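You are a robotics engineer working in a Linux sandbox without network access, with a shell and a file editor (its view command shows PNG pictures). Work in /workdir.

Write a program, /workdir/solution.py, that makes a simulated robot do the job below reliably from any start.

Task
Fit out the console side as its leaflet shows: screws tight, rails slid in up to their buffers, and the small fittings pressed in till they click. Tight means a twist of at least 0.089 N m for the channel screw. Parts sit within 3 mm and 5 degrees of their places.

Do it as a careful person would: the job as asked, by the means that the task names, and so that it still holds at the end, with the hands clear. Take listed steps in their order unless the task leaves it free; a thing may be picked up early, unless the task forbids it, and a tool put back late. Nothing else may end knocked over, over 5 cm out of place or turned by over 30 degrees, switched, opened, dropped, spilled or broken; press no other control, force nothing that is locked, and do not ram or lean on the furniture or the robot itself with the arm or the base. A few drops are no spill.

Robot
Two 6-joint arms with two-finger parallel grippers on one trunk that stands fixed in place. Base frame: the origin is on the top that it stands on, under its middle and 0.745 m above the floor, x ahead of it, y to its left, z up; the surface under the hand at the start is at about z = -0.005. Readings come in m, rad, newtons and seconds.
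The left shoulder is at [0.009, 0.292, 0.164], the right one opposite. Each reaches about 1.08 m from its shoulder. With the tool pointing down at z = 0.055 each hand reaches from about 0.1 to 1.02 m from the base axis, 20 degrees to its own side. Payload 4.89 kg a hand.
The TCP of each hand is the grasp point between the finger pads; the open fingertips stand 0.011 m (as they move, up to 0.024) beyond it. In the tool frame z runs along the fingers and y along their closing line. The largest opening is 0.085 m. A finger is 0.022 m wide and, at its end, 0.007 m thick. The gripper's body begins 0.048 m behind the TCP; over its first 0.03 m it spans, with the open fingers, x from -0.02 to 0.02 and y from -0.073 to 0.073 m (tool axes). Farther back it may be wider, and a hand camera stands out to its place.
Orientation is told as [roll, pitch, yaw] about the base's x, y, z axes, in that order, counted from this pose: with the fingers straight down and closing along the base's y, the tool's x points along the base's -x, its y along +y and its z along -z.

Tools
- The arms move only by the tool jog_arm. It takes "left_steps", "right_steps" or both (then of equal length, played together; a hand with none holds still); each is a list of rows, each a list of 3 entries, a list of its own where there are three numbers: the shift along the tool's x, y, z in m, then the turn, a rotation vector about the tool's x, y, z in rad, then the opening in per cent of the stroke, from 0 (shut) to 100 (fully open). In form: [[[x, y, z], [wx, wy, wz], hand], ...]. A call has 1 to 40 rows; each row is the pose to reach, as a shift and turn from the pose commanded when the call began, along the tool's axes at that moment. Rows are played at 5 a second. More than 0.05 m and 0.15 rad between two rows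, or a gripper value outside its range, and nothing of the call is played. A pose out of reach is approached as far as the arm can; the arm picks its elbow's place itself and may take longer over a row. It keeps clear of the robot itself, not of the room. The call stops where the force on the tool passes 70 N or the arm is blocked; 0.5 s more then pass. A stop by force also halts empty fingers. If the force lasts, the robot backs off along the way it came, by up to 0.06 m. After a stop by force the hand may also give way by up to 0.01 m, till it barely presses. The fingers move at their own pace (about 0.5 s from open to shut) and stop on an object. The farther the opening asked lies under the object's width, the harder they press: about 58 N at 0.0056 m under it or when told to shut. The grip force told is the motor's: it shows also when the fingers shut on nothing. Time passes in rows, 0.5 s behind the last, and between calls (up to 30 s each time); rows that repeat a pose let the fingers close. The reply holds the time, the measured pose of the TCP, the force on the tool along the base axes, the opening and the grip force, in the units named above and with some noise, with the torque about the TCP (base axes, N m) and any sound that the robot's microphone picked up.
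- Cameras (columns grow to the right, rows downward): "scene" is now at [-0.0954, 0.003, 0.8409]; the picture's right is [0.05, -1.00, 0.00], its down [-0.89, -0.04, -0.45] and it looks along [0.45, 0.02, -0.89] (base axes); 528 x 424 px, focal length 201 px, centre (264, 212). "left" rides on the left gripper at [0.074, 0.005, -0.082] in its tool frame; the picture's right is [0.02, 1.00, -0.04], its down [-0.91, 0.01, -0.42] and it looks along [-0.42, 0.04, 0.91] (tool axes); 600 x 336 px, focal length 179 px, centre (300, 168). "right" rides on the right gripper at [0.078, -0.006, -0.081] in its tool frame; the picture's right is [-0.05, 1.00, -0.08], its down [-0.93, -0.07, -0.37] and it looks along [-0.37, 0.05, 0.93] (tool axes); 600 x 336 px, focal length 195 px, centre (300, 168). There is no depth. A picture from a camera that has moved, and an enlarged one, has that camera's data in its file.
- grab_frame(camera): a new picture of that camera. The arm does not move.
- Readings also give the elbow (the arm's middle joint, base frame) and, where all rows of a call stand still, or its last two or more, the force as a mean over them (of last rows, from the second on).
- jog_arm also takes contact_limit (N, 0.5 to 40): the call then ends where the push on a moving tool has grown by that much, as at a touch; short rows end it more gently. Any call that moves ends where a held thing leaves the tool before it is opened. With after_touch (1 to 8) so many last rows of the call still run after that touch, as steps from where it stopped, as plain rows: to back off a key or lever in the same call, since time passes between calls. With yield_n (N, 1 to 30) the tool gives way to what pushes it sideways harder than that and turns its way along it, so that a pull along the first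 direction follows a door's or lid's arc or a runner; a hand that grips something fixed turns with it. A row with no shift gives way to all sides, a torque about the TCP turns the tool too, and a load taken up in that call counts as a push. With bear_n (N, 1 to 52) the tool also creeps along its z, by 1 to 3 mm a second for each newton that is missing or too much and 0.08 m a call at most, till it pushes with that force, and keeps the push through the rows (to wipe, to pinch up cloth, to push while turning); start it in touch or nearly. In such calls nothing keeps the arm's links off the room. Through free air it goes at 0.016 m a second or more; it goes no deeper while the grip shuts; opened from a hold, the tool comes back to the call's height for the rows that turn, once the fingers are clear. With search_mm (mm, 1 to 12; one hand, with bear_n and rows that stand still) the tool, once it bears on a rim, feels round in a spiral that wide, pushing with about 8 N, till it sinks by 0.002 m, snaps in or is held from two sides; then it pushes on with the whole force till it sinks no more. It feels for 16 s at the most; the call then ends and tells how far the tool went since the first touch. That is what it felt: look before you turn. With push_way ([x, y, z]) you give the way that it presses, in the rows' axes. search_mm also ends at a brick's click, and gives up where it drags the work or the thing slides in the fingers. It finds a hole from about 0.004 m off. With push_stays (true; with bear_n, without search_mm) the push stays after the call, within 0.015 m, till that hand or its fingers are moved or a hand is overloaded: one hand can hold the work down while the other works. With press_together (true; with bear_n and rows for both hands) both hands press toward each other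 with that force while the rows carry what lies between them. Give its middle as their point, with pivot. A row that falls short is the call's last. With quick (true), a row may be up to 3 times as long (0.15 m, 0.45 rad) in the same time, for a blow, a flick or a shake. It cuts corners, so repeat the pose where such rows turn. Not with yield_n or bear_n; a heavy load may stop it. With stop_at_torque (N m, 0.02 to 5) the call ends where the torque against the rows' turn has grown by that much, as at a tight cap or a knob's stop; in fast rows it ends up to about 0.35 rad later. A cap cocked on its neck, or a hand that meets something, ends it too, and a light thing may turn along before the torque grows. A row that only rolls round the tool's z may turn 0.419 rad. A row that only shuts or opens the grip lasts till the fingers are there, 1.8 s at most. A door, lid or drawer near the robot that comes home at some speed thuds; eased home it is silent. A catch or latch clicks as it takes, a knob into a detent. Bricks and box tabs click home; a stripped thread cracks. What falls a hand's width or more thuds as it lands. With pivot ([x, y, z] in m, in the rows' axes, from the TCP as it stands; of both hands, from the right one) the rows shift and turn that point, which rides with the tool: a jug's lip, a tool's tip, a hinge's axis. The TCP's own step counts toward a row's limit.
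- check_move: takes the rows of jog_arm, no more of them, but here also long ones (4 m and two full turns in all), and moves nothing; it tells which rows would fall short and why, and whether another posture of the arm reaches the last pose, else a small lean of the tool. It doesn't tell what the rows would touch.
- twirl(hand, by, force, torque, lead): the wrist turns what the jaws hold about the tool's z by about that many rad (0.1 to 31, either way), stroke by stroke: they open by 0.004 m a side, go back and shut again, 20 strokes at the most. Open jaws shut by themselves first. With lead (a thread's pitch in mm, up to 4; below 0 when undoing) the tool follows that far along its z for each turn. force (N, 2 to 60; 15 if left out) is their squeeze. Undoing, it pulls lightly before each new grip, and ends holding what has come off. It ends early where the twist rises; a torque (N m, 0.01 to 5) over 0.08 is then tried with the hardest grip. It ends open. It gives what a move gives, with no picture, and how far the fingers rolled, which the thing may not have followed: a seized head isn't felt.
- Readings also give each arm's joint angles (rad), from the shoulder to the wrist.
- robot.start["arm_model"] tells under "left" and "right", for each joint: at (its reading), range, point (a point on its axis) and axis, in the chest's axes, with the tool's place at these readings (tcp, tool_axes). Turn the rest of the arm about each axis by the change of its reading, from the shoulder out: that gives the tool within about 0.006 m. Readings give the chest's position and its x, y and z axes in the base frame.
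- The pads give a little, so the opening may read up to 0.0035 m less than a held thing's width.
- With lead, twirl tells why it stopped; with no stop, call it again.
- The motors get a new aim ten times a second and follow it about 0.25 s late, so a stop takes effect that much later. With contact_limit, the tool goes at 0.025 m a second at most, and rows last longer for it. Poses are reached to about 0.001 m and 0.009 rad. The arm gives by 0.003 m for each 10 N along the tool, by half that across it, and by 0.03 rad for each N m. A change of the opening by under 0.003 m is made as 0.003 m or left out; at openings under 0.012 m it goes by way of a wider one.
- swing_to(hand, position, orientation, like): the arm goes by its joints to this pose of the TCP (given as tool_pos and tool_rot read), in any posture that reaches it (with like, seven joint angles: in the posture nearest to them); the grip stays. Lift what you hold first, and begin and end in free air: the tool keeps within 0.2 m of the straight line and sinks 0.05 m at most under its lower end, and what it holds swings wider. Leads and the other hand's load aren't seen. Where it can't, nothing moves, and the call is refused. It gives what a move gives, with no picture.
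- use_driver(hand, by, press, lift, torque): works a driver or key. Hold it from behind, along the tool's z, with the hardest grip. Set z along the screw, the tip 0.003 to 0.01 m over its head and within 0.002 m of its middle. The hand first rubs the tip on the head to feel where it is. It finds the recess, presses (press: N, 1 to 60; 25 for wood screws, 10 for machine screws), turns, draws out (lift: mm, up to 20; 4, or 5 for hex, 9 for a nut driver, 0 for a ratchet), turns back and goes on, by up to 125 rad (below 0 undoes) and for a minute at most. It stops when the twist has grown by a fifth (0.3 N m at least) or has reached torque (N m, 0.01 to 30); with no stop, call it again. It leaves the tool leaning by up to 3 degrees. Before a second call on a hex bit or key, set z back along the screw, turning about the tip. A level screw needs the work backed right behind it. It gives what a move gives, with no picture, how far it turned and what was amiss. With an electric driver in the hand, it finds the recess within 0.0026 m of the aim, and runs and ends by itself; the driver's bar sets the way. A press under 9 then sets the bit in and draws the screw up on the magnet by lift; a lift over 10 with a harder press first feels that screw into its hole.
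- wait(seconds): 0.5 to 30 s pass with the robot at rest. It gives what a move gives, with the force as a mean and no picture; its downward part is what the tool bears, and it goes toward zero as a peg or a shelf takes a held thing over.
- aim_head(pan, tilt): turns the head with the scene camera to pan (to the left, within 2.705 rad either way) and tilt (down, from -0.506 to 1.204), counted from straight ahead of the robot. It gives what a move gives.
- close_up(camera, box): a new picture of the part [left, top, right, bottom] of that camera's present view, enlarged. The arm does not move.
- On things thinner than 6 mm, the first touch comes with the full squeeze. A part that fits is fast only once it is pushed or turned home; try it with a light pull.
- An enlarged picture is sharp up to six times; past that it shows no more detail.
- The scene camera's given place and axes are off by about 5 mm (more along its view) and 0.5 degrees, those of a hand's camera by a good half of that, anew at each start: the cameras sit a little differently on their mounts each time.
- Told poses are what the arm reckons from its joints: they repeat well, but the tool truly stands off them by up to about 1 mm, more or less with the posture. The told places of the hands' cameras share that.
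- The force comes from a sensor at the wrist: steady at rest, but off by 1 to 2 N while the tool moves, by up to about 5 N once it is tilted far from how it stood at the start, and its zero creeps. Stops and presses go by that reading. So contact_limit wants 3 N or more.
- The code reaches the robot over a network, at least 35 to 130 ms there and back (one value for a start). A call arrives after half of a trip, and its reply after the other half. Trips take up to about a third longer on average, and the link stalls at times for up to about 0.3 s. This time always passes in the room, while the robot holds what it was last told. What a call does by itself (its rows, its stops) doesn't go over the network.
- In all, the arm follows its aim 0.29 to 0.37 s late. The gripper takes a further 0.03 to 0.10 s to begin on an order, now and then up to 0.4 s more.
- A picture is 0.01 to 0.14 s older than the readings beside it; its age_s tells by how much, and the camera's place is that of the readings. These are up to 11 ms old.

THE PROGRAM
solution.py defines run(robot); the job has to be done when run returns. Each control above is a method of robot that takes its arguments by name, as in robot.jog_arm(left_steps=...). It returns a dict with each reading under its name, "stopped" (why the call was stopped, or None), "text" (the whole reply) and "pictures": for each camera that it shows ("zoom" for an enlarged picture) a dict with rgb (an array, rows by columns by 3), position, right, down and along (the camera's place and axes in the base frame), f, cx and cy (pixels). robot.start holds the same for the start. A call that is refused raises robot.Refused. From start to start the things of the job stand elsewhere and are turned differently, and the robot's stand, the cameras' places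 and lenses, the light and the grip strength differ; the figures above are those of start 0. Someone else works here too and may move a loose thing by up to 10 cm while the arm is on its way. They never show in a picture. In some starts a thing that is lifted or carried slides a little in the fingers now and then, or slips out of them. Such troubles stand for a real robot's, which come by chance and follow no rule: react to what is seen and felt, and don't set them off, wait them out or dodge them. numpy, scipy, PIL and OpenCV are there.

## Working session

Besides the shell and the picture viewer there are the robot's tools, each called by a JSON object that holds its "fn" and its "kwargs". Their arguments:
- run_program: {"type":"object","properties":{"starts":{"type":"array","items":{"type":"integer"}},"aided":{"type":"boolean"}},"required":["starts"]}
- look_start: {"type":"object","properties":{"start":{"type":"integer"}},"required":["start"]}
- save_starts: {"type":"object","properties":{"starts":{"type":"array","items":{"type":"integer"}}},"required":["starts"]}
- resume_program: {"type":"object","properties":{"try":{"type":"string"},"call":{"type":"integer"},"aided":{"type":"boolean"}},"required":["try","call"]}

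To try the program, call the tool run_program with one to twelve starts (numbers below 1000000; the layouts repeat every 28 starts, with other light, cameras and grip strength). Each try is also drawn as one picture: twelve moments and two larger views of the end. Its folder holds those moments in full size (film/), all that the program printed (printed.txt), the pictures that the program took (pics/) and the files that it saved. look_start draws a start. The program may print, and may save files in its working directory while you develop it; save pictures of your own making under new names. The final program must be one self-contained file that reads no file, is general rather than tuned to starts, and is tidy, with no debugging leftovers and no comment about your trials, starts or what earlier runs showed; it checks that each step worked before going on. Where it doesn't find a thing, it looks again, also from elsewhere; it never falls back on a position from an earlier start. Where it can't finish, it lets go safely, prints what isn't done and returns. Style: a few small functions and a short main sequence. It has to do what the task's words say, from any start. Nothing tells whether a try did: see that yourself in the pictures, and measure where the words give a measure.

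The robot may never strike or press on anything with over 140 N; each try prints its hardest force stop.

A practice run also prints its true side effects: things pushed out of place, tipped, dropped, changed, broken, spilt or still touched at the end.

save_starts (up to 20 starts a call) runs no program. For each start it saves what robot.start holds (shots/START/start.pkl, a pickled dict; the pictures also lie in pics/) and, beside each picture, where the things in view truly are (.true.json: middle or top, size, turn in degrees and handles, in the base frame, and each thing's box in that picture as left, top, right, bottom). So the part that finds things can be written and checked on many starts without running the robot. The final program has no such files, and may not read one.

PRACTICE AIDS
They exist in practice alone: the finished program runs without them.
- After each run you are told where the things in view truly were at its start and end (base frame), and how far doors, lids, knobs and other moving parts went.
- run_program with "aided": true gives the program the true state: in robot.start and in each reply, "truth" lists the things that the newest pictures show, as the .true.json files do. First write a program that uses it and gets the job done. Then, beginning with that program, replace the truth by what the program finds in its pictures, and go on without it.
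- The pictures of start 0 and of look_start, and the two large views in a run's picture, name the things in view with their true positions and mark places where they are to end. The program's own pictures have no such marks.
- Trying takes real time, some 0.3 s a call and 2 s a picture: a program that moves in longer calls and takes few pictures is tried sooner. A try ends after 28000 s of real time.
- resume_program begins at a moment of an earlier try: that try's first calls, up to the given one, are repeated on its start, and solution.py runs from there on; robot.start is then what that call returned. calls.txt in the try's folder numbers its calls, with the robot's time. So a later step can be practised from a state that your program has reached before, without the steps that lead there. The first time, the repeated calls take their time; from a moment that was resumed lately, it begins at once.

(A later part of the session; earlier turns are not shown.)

```bash
cd /workdir && cmp solution.py bak/solution_ctx13b.py && wc solution.py && ls && ls runs 2>/dev/null | tail -20
```

```text
 1870 12198 93620 solution.py
__pycache__
bak
build.sh
dev
mont.py
pics
runs
shots
solution.py
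src
start0
082_start526
082_start527
082_start533
082_start536
082_start544
082_start545
082_start549
082_start551
083_start600
083_start601
083_start602
083_start603
083_start604
083_start605
083_start606
083_start607
083_start608
083_start609
083_start610
083_start611
```

```bash
cd /workdir && for s in 600 605 611; do echo == $s; ls runs/083_start$s; cat runs/083_start$s/printed.txt; ls runs/083_start$s/film; done
```

```text
== 600
calls.txt
film
film.png
pics
printed.txt
solution.py
A fresh attempt with the channel: the channel is not in its place.
A fresh attempt with the dowel: the left arm was stopped in row 5 (left hand): the held thing left the tool; the commanded pose is now the measured one.
The console side is fitted out.
00_0s.png
01_41s.png
02_77s.png
03_152s.png
04_268s.png
05_421s.png
06_606s.png
07_793s.png
08_977s.png
09_1206s.png
10_1486s.png
11_1831s.png
== 605
calls.txt
film
film.png
pics
printed.txt
solution.py
The console side is fitted out.
00_0s.png
01_40s.png
02_70s.png
03_138s.png
04_201s.png
05_370s.png
06_573s.png
07_841s.png
08_1023s.png
09_1259s.png
10_1470s.png
11_1787s.png
== 611
calls.txt
film
film.png
pics
printed.txt
solution.py
The console side is fitted out.
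00_0s.png
01_33s.png
02_70s.png
03_125s.png
04_200s.png
05_282s.png
06_476s.png
07_664s.png
08_821s.png
09_960s.png
10_1188s.png
11_1329s.png
```

View /workdir/runs/083_start600/film.png

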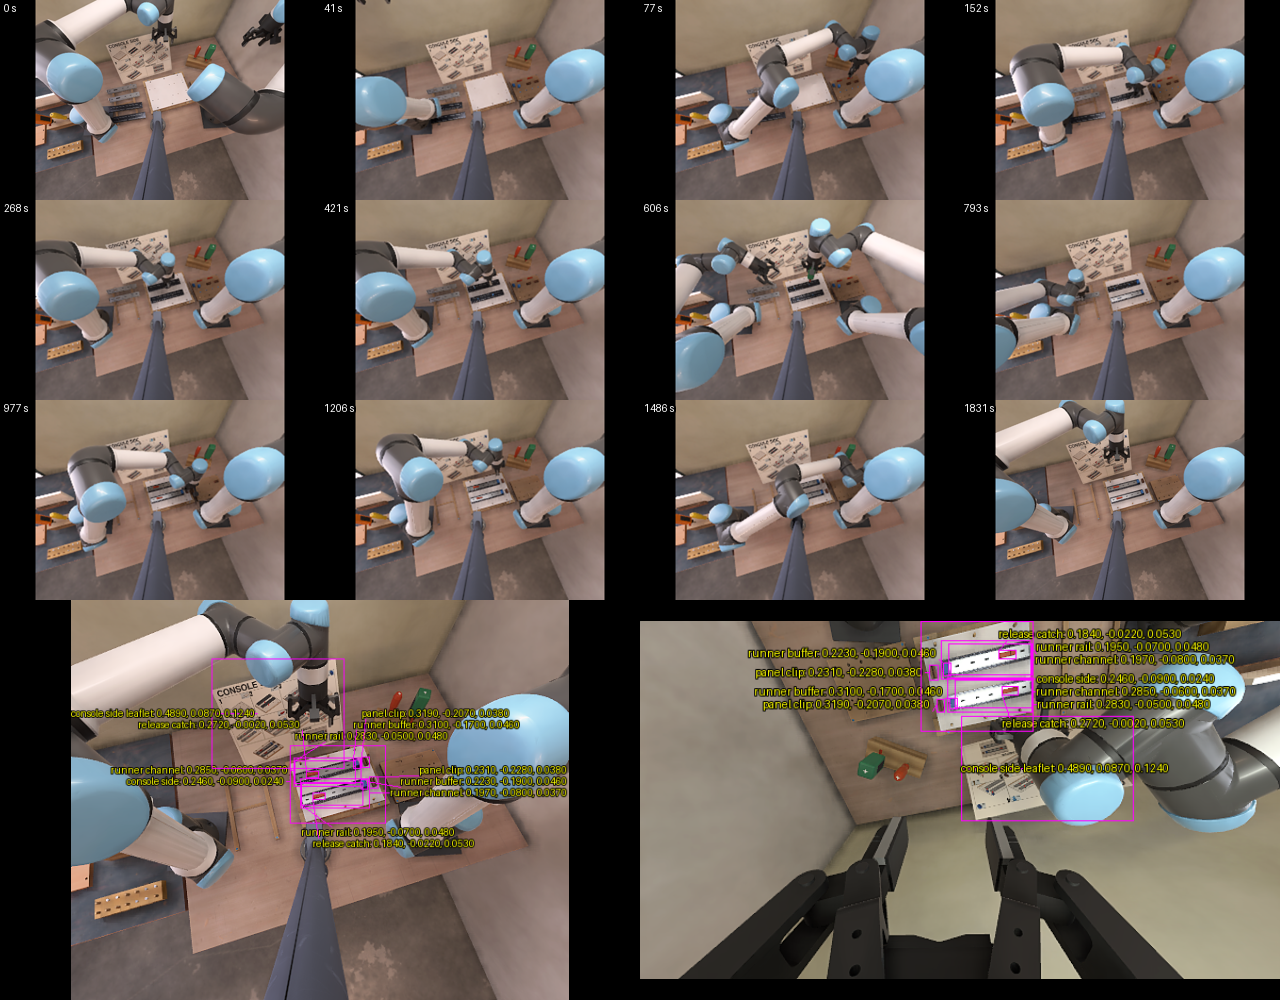

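```bash
cd /workdir && for s in 600 611 605; do echo == $s; ls runs/083_start$s/pics | grep png | tail -12; tail -8 runs/083_start$s/calls.txt | cut -c1-200; done; cat src/j_main.py
```

```text
== 600
913_zoom.png
915_zoom.png
924_zoom.png
954_zoom.png
956_zoom.png
965_zoom.png
982_zoom.png
985_zoom.png
988_zoom.png
991_zoom.png
994_zoom.png
997_zoom.png
1470 1823.4 s close_up
1471 1824.0 s check_move
1472 1825.9 s jog_arm
1473 1825.9 s close_up
1474 1827.5 s wait
1475 1828.6 s wait
1476 1830.1 s jog_arm
1477 1831.3 s jog_arm
== 611
783_zoom.png
810_zoom.png
812_zoom.png
821_zoom.png
846_zoom.png
848_zoom.png
856_zoom.png
881_zoom.png
883_zoom.png
891_zoom.png
914_zoom.png
917_zoom.png
856 1321.0 s close_up
857 1321.6 s check_move
858 1323.5 s jog_arm
859 1323.6 s close_up
860 1325.2 s wait
861 1326.3 s wait
862 1327.8 s jog_arm
863 1329.1 s jog_arm
== 605
856_zoom.png
859_zoom.png
863_zoom.png
866_zoom.png
869_zoom.png
872_zoom.png
875_zoom.png
975_zoom.png
978_zoom.png
981_zoom.png
985_zoom.png
988_zoom.png
1712 1778.7 s close_up
1713 1779.3 s check_move
1714 1781.2 s jog_arm
1715 1781.2 s close_up
1716 1782.8 s wait
1717 1783.9 s wait
1718 1785.3 s jog_arm
1719 1786.6 s jog_arm


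# ---------------------------------------------------------------- the job

LEFT_PARK = shift(400, 350, 560) @ DOWN


def get_bearings(robot, left, right):
    """Finds the panel, sets both hands' cameras true on it, and notes what lies about."""
    rough, white = find_panel(robot)
    left.white = right.white = white
    left.move(at_height(left.aim, 360), at_height(LEFT_PARK, 400), LEFT_PARK)
    right.move(at_height(OFF_PARK, 330), shift(*rough[:2, 3] + (80, 0), 330) @ DOWN)
    calibrate(right, rough)
    right.move(at_height(right.aim, 330), OFF_PARK, PARK)
    room = Room(right.panel, right.panel @ inv(rough))
    find_leaflet(room, right)
    find_driver(room, right)
    left.move(shift(380, 150, 330) @ DOWN)
    calibrate(left, right.panel)
    room.panel = left.panel
    survey(room, left, TRAY, OVER_TRAY[0], [BUFFER, CATCH, CLIP, SCREW])
    survey(room, left, RACK, OVER_RACK[0], [RAIL, CHANNEL])
    return room


def follow_panel(room, hand, other, view):
    """Notes for both hands how the panel has shifted in its jig."""
    spots = view.on_level(dark_spots(view), room.panel[2, 3])
    holes, seen = np.nonzero(norm(apply(room.panel, HOLES)[:, None] - spots, axis=2) < 5)
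    if len(holes) >= 4:
        drift = inv(room.panel) @ lay_flat(HOLES[holes], spots[seen])
        for thing in room.things:
            if thing.fitted:
                thing.pose = room.panel @ drift @ inv(room.panel) @ thing.pose
        room.panel = hand.panel = hand.panel @ drift
        other.panel = other.panel @ drift


def take_stock(room, hand, other, kind):
    """Takes the pictures that will tell what has changed if a thing gets lost, and follows the panel."""
    room.lookouts, room.sockets, room.misses, hand.opening = [], [], [], STROKE
    for x, y in ((-290, 30), (-150, 0), (0, -20)) if kind.long else ((190, 50), (185, -80), (0, -20)):
        if room.face(hand, apply(room.panel, (x, y, 0)), 260):
            room.lookouts.append((hand.aim, hand.glance()))
    follow_panel(room, hand, other, hand.look(apply(room.panel, HOLES), 8))


def fit_all(room, hand, kind):
    for seat in hand.panel @ SEATS[kind]:
        fit_part(room, hand, kind, seat)
    room.forget(kind)
    room.dismissed += [Thing(kind, pose) for pose in room.sockets]  # empty sockets may look like other things


def stand_down(hand):
    """Sets down what the hand may still hold, and draws the hand clear of the work."""
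    hand.settle()
    hand.aim = hand.pose
    if hand.load and hand.width > 3:
        hand.jog(at_height(hand.aim, 0), contact_limit=6, step=5)
        release(hand)
    hand.load = None
    if hand.pose[2, 3] < 300:
        hand.back_off()
        hand.opening = STROKE
        hand.jog(shift(z=75) @ hand.aim)


def run(robot):
    left, right = Hand(robot, "left"), Hand(robot, "right")
    to_do = list(SEATS)
    try:
        room = get_bearings(robot, left, right)
        while to_do:
            take_stock(room, left, right, to_do[0])
            fit_all(room, left, to_do[0])
            if to_do[0] is SCREW:
                take_stock(room, left, right, DRIVER)
                tighten_screws(room, right, left)
            if to_do[0] in (CATCH, DOWEL):
                reseat_rails(room, left, 1.0 if to_do[0] is CATCH else 1.8)
            to_do.pop(0)
        print("The console side is fitted out.")
    except Exception as trouble:  # whatever it is, the hands are to let go safely
        print(f"Stopped: {trouble}. Not done: the fitting of each " + ", ".join(kind.name for kind in to_do) + ".")
    stand_down(right)
    stand_down(left)
```

```bash
cd /workdir && sed -n 1,60p dev/off.py; for s in 600 611 605; do echo == $s; ls runs/083_start$s/pics | grep png | sort -n | tail -14 | tr '\n' ' '; awk '{print $4}' runs/083_start$s/calls.txt | sort | uniq -c; done
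```

```text
import glob,json,pickle,sys,time,re
_src=''.join(open(f).read() for f in sorted(glob.glob('/workdir/src/*.py')))
open('/tmp/all_src.py','w').write(_src)
exec(compile(_src,'/tmp/all_src.py','exec'))
from PIL import Image
np.set_printoptions(precision=2,suppress=True,linewidth=200)
def six(p): return np.r_[p[:3,3],Rotation.from_matrix(p[:3,:3]).as_euler('xyz',degrees=True)]
def loadpic(f,corr=np.eye(4)):
    p=json.load(open(f[:-4]+'.json'));p['rgb']=np.array(Image.open(f).convert('RGB'));return View(p,corr)
def unpack(d):
    v=View.__new__(View);v.__dict__.update(d);v.rgb=v.rgb.astype(np.float32);return v
def ortho(v,P,xr,yr,s,gamma=1,grid=10):
    xs=np.arange(xr[0],xr[1],1/s);ys=np.arange(yr[1],yr[0],-1/s)
    X,Y=np.meshgrid(xs,ys);px=v.project(apply(P,np.dstack([X,Y,0*X]))).astype(np.float32)
    im=cv2.remap(v.rgb,px,None,cv2.INTER_CUBIC);im=(255*(np.clip(im,0,255)/255)**gamma).astype(np.uint8)
    if grid:
        for x in range(int(np.ceil(xr[0]/grid))*grid,int(xr[1]),grid):
            c=int(round((x-xr[0])*s));im[::4,min(c,im.shape[1]-1)]=(0,255,0);cv2.putText(im,str(x),(c+1,10),0,.33,(255,255,0))
        for y in range(int(np.ceil(yr[0]/grid))*grid,int(yr[1]),grid):
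            r=min(int(round((yr[1]-y)*s)),im.shape[0]-1);im[r,::4]=(0,255,0);cv2.putText(im,str(y),(1,r-1),0,.33,(255,255,0))
    return im
def tile(ims,cols,out='/tmp/m.png'):
    h=max(i.shape[0] for i in ims);w=max(i.shape[1] for i in ims);M=np.zeros((h*((len(ims)+cols-1)//cols),w*cols,3),np.uint8)
    for k,i in enumerate(ims): M[k//cols*h:k//cols*h+i.shape[0],k%cols*w:k%cols*w+i.shape[1]]=i if i.ndim==3 else i[...,None]
    Image.fromarray(M).save(out)
def load(run): return pickle.load(open(f'/workdir/runs/{run}/D.pkl','rb'))
def small(im,s): return cv2.resize(np.asarray(im).astype(np.uint8),None,fx=s,fy=s,interpolation=cv2.INTER_AREA)
K={k.name:k for k in (CHANNEL,RAIL,SCREW,BUFFER,CATCH,CLIP,DOWEL,DRIVER)}
TN={CHANNEL:('runner channel',3.75),RAIL:('runner rail',13),SCREW:('channel screw',8),BUFFER:('runner buffer',10.5),CATCH:('release catch',5),CLIP:('panel clip',5),DOWEL:('fluted dowel',15),DRIVER:('electric cross screwdriver',153)}
def truth(kind,src): return [(shift(*1000*np.array(t['centre']))@turn(z=t['yaw']-90*(kind is CLIP))@shift(z=-TN[kind][1]),t['tilt']) for t in src if t['name']==TN[kind][0]]
def whiteof(D):
    PN=[d for d in D if d['tag']=='cal'][0]['PN']; v=unpack([d for d in D if d['tag']=='done'][0]['v']); wh=np.median(v.sample(v.rgb,v.project(apply(PN,[(x,0,0) for x in range(-30,60,10)]))),0); return wh/wh.mean()
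def viewof(d,wh=1,hand='L',PN=None):
    v=unpack(d['v']); v.rgb=(v.rgb/wh).astype(np.float32)
    if 'screens' not in d['v']:
        v.screens=[] if 'scene' in d['tag'] else finger_solids(d[hand],d['w'] if hand=='L' else 70)
        if PN is not None: v.screens.append(planes_of(box((195,435),(-140,40),(-42,TRAY_TOP)))@inv(PN))
    return v
def draw(v,items,s=1,crop=None):
    im=np.clip(v.rgb,0,255).astype(np.uint8); im=cv2.resize(im,None,fx=s,fy=s,interpolation=cv2.INTER_CUBIC if s>1 else cv2.INTER_AREA)
    for kind,P,*txt in items:
        t=Trace(kind,P,v,.3)
        px=(v.project(apply(P,t.points))+.5)*s
        for p,i in zip(px,t.inside): im[int(p[1]),int(p[0])]=(0,255,0) if i else (255,255,0)
        if txt and len(px): cv2.putText(im,txt[0],tuple(px.mean(0).astype(int)+(8,0)),0,.4,(0,255,255))
    if crop and len(px):
        c=np.clip(px.mean(0).astype(int),(crop[0]//2,crop[1]//2),(im.shape[1]-crop[0]//2,im.shape[0]-crop[1]//2)); im=im[c[1]-crop[1]//2:c[1]+crop[1]//2,c[0]-crop[0]//2:c[0]+crop[0]//2]
    return im
K.update({k.name:k for k in (BIT,STAND,LEAFLET)})
def V(d,i=0):
    x=dict(d['v'][i]); x['rgb']=cv2.imdecode(x['rgb'],1); return unpack(x)
def at(D,n,kind=None): return [d for d in D if d.get('n')==n and kind in(None,d['kind'])][-1]
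def roomof(D,n=1e9):
    s=[d for d in D if d['tag']=='snap' and d['n']<=n][-1]; room=Room([d for d in D if d['tag']=='cal'][1]['PN'])
    room.things=[Thing(K[k],np.array(p),f,m) for k,p,f,m in s['things']]; return room
def dd(D,n,i=-1,s=.7):
    d=[d for d in D if d.get('n')==n and 'v' in d][i]; return draw(V(d),[(K[d['kind']],d['P'])] if 'P' in d else [],s=s)
def track(D,name,a=0,b=1e9,near=None,r=15):
    PN=[d for d in D if d['tag']=='cal'][1]['PN']; last=None
    for d in D:
== 600
1348_zoom.png 1361_zoom.png 1364_zoom.png 1367_zoom.png 1373_zoom.png 1375_zoom.png 1389_zoom.png 1392_zoom.png 1491_zoom.png 1502_zoom.png 1504_zoom.png 1512_zoom.png 1533_zoom.png 1536_zoom.png     629 check_move
    195 close_up
     19 grab_frame
    610 jog_arm
      4 use_driver
     20 wait
== 611
773_zoom.png 775_zoom.png 783_zoom.png 810_zoom.png 812_zoom.png 821_zoom.png 846_zoom.png 848_zoom.png 856_zoom.png 881_zoom.png 883_zoom.png 891_zoom.png 914_zoom.png 917_zoom.png     177 check_move
    130 close_up
     19 grab_frame
    515 jog_arm
      4 use_driver
     18 wait
== 605
1631_zoom.png 1633_zoom.png 1641_zoom.png 1666_zoom.png 1668_zoom.png 1677_zoom.png 1701_zoom.png 1703_zoom.png 1711_zoom.png 1738_zoom.png 1740_zoom.png 1749_zoom.png 1771_zoom.png 1774_zoom.png     926 check_move
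    189 close_up
     19 grab_frame
    563 jog_arm
      4 use_driver
     18 wait
```

```bash
cd /workdir && cat > /tmp/m.py <<'E'
import glob,sys,numpy as np
from PIL import Image, ImageDraw
rows=[]
for s in sys.argv[1:]:
    fs=sorted(glob.glob(f'runs/{s}/pics/*.png'),key=lambda f:int(f.split('/')[-1].split('_')[0]))[-14:]
    ims=[]
    for f in fs:
        im=Image.open(f).convert('RGB'); im.thumbnail((200,170)); c=Image.new('RGB',(200,170)); c.paste(im,(0,0)); ImageDraw.Draw(c).text((2,2),s[-3:]+' '+f.split('/')[-1][:4],fill=(0,255,0)); ims.append(np.array(c))
    rows+= [np.hstack(ims[:7]),np.hstack(ims[7:])]
Image.fromarray(np.vstack(rows)).save('/tmp/m.png')
E
python3 /tmp/m.py 083_start600 083_start611
```

```text
(no output)
```

View /tmp/m.png

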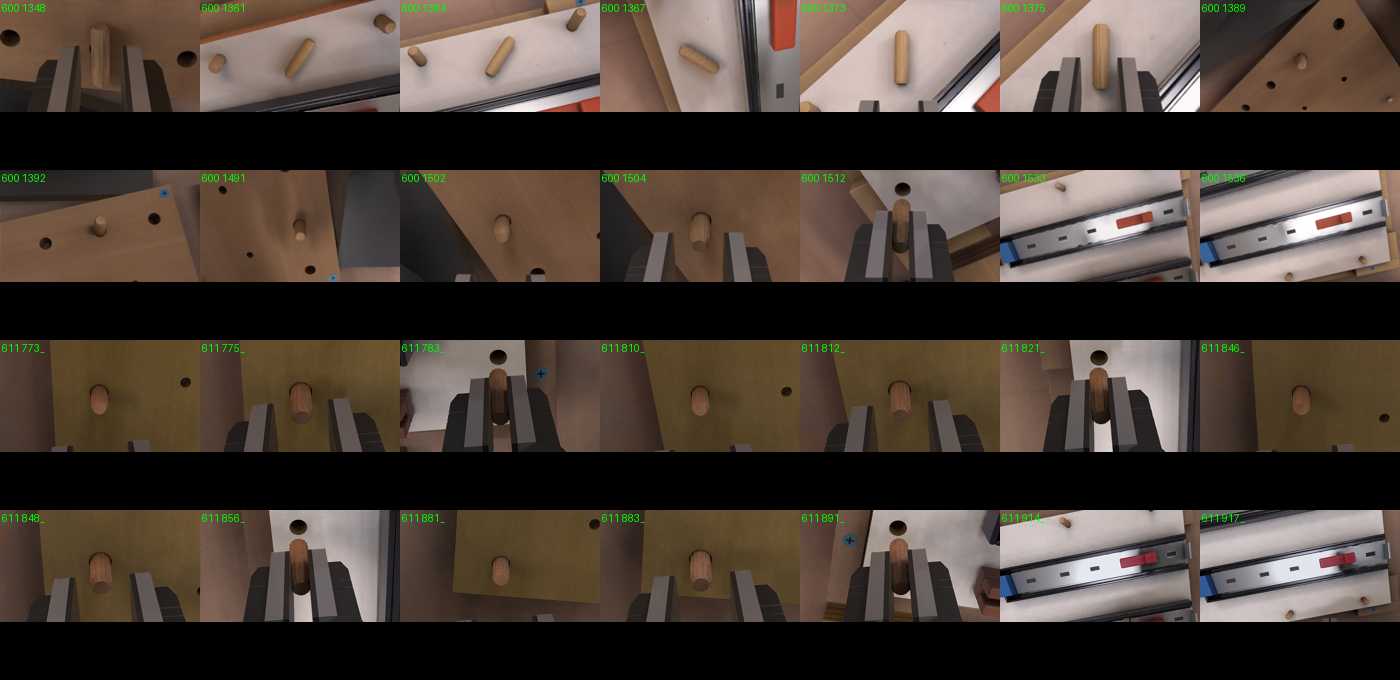

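```bash
cd /workdir && cmp solution.py bak/solution_ctx13b.py && echo same
```

```text
same
```

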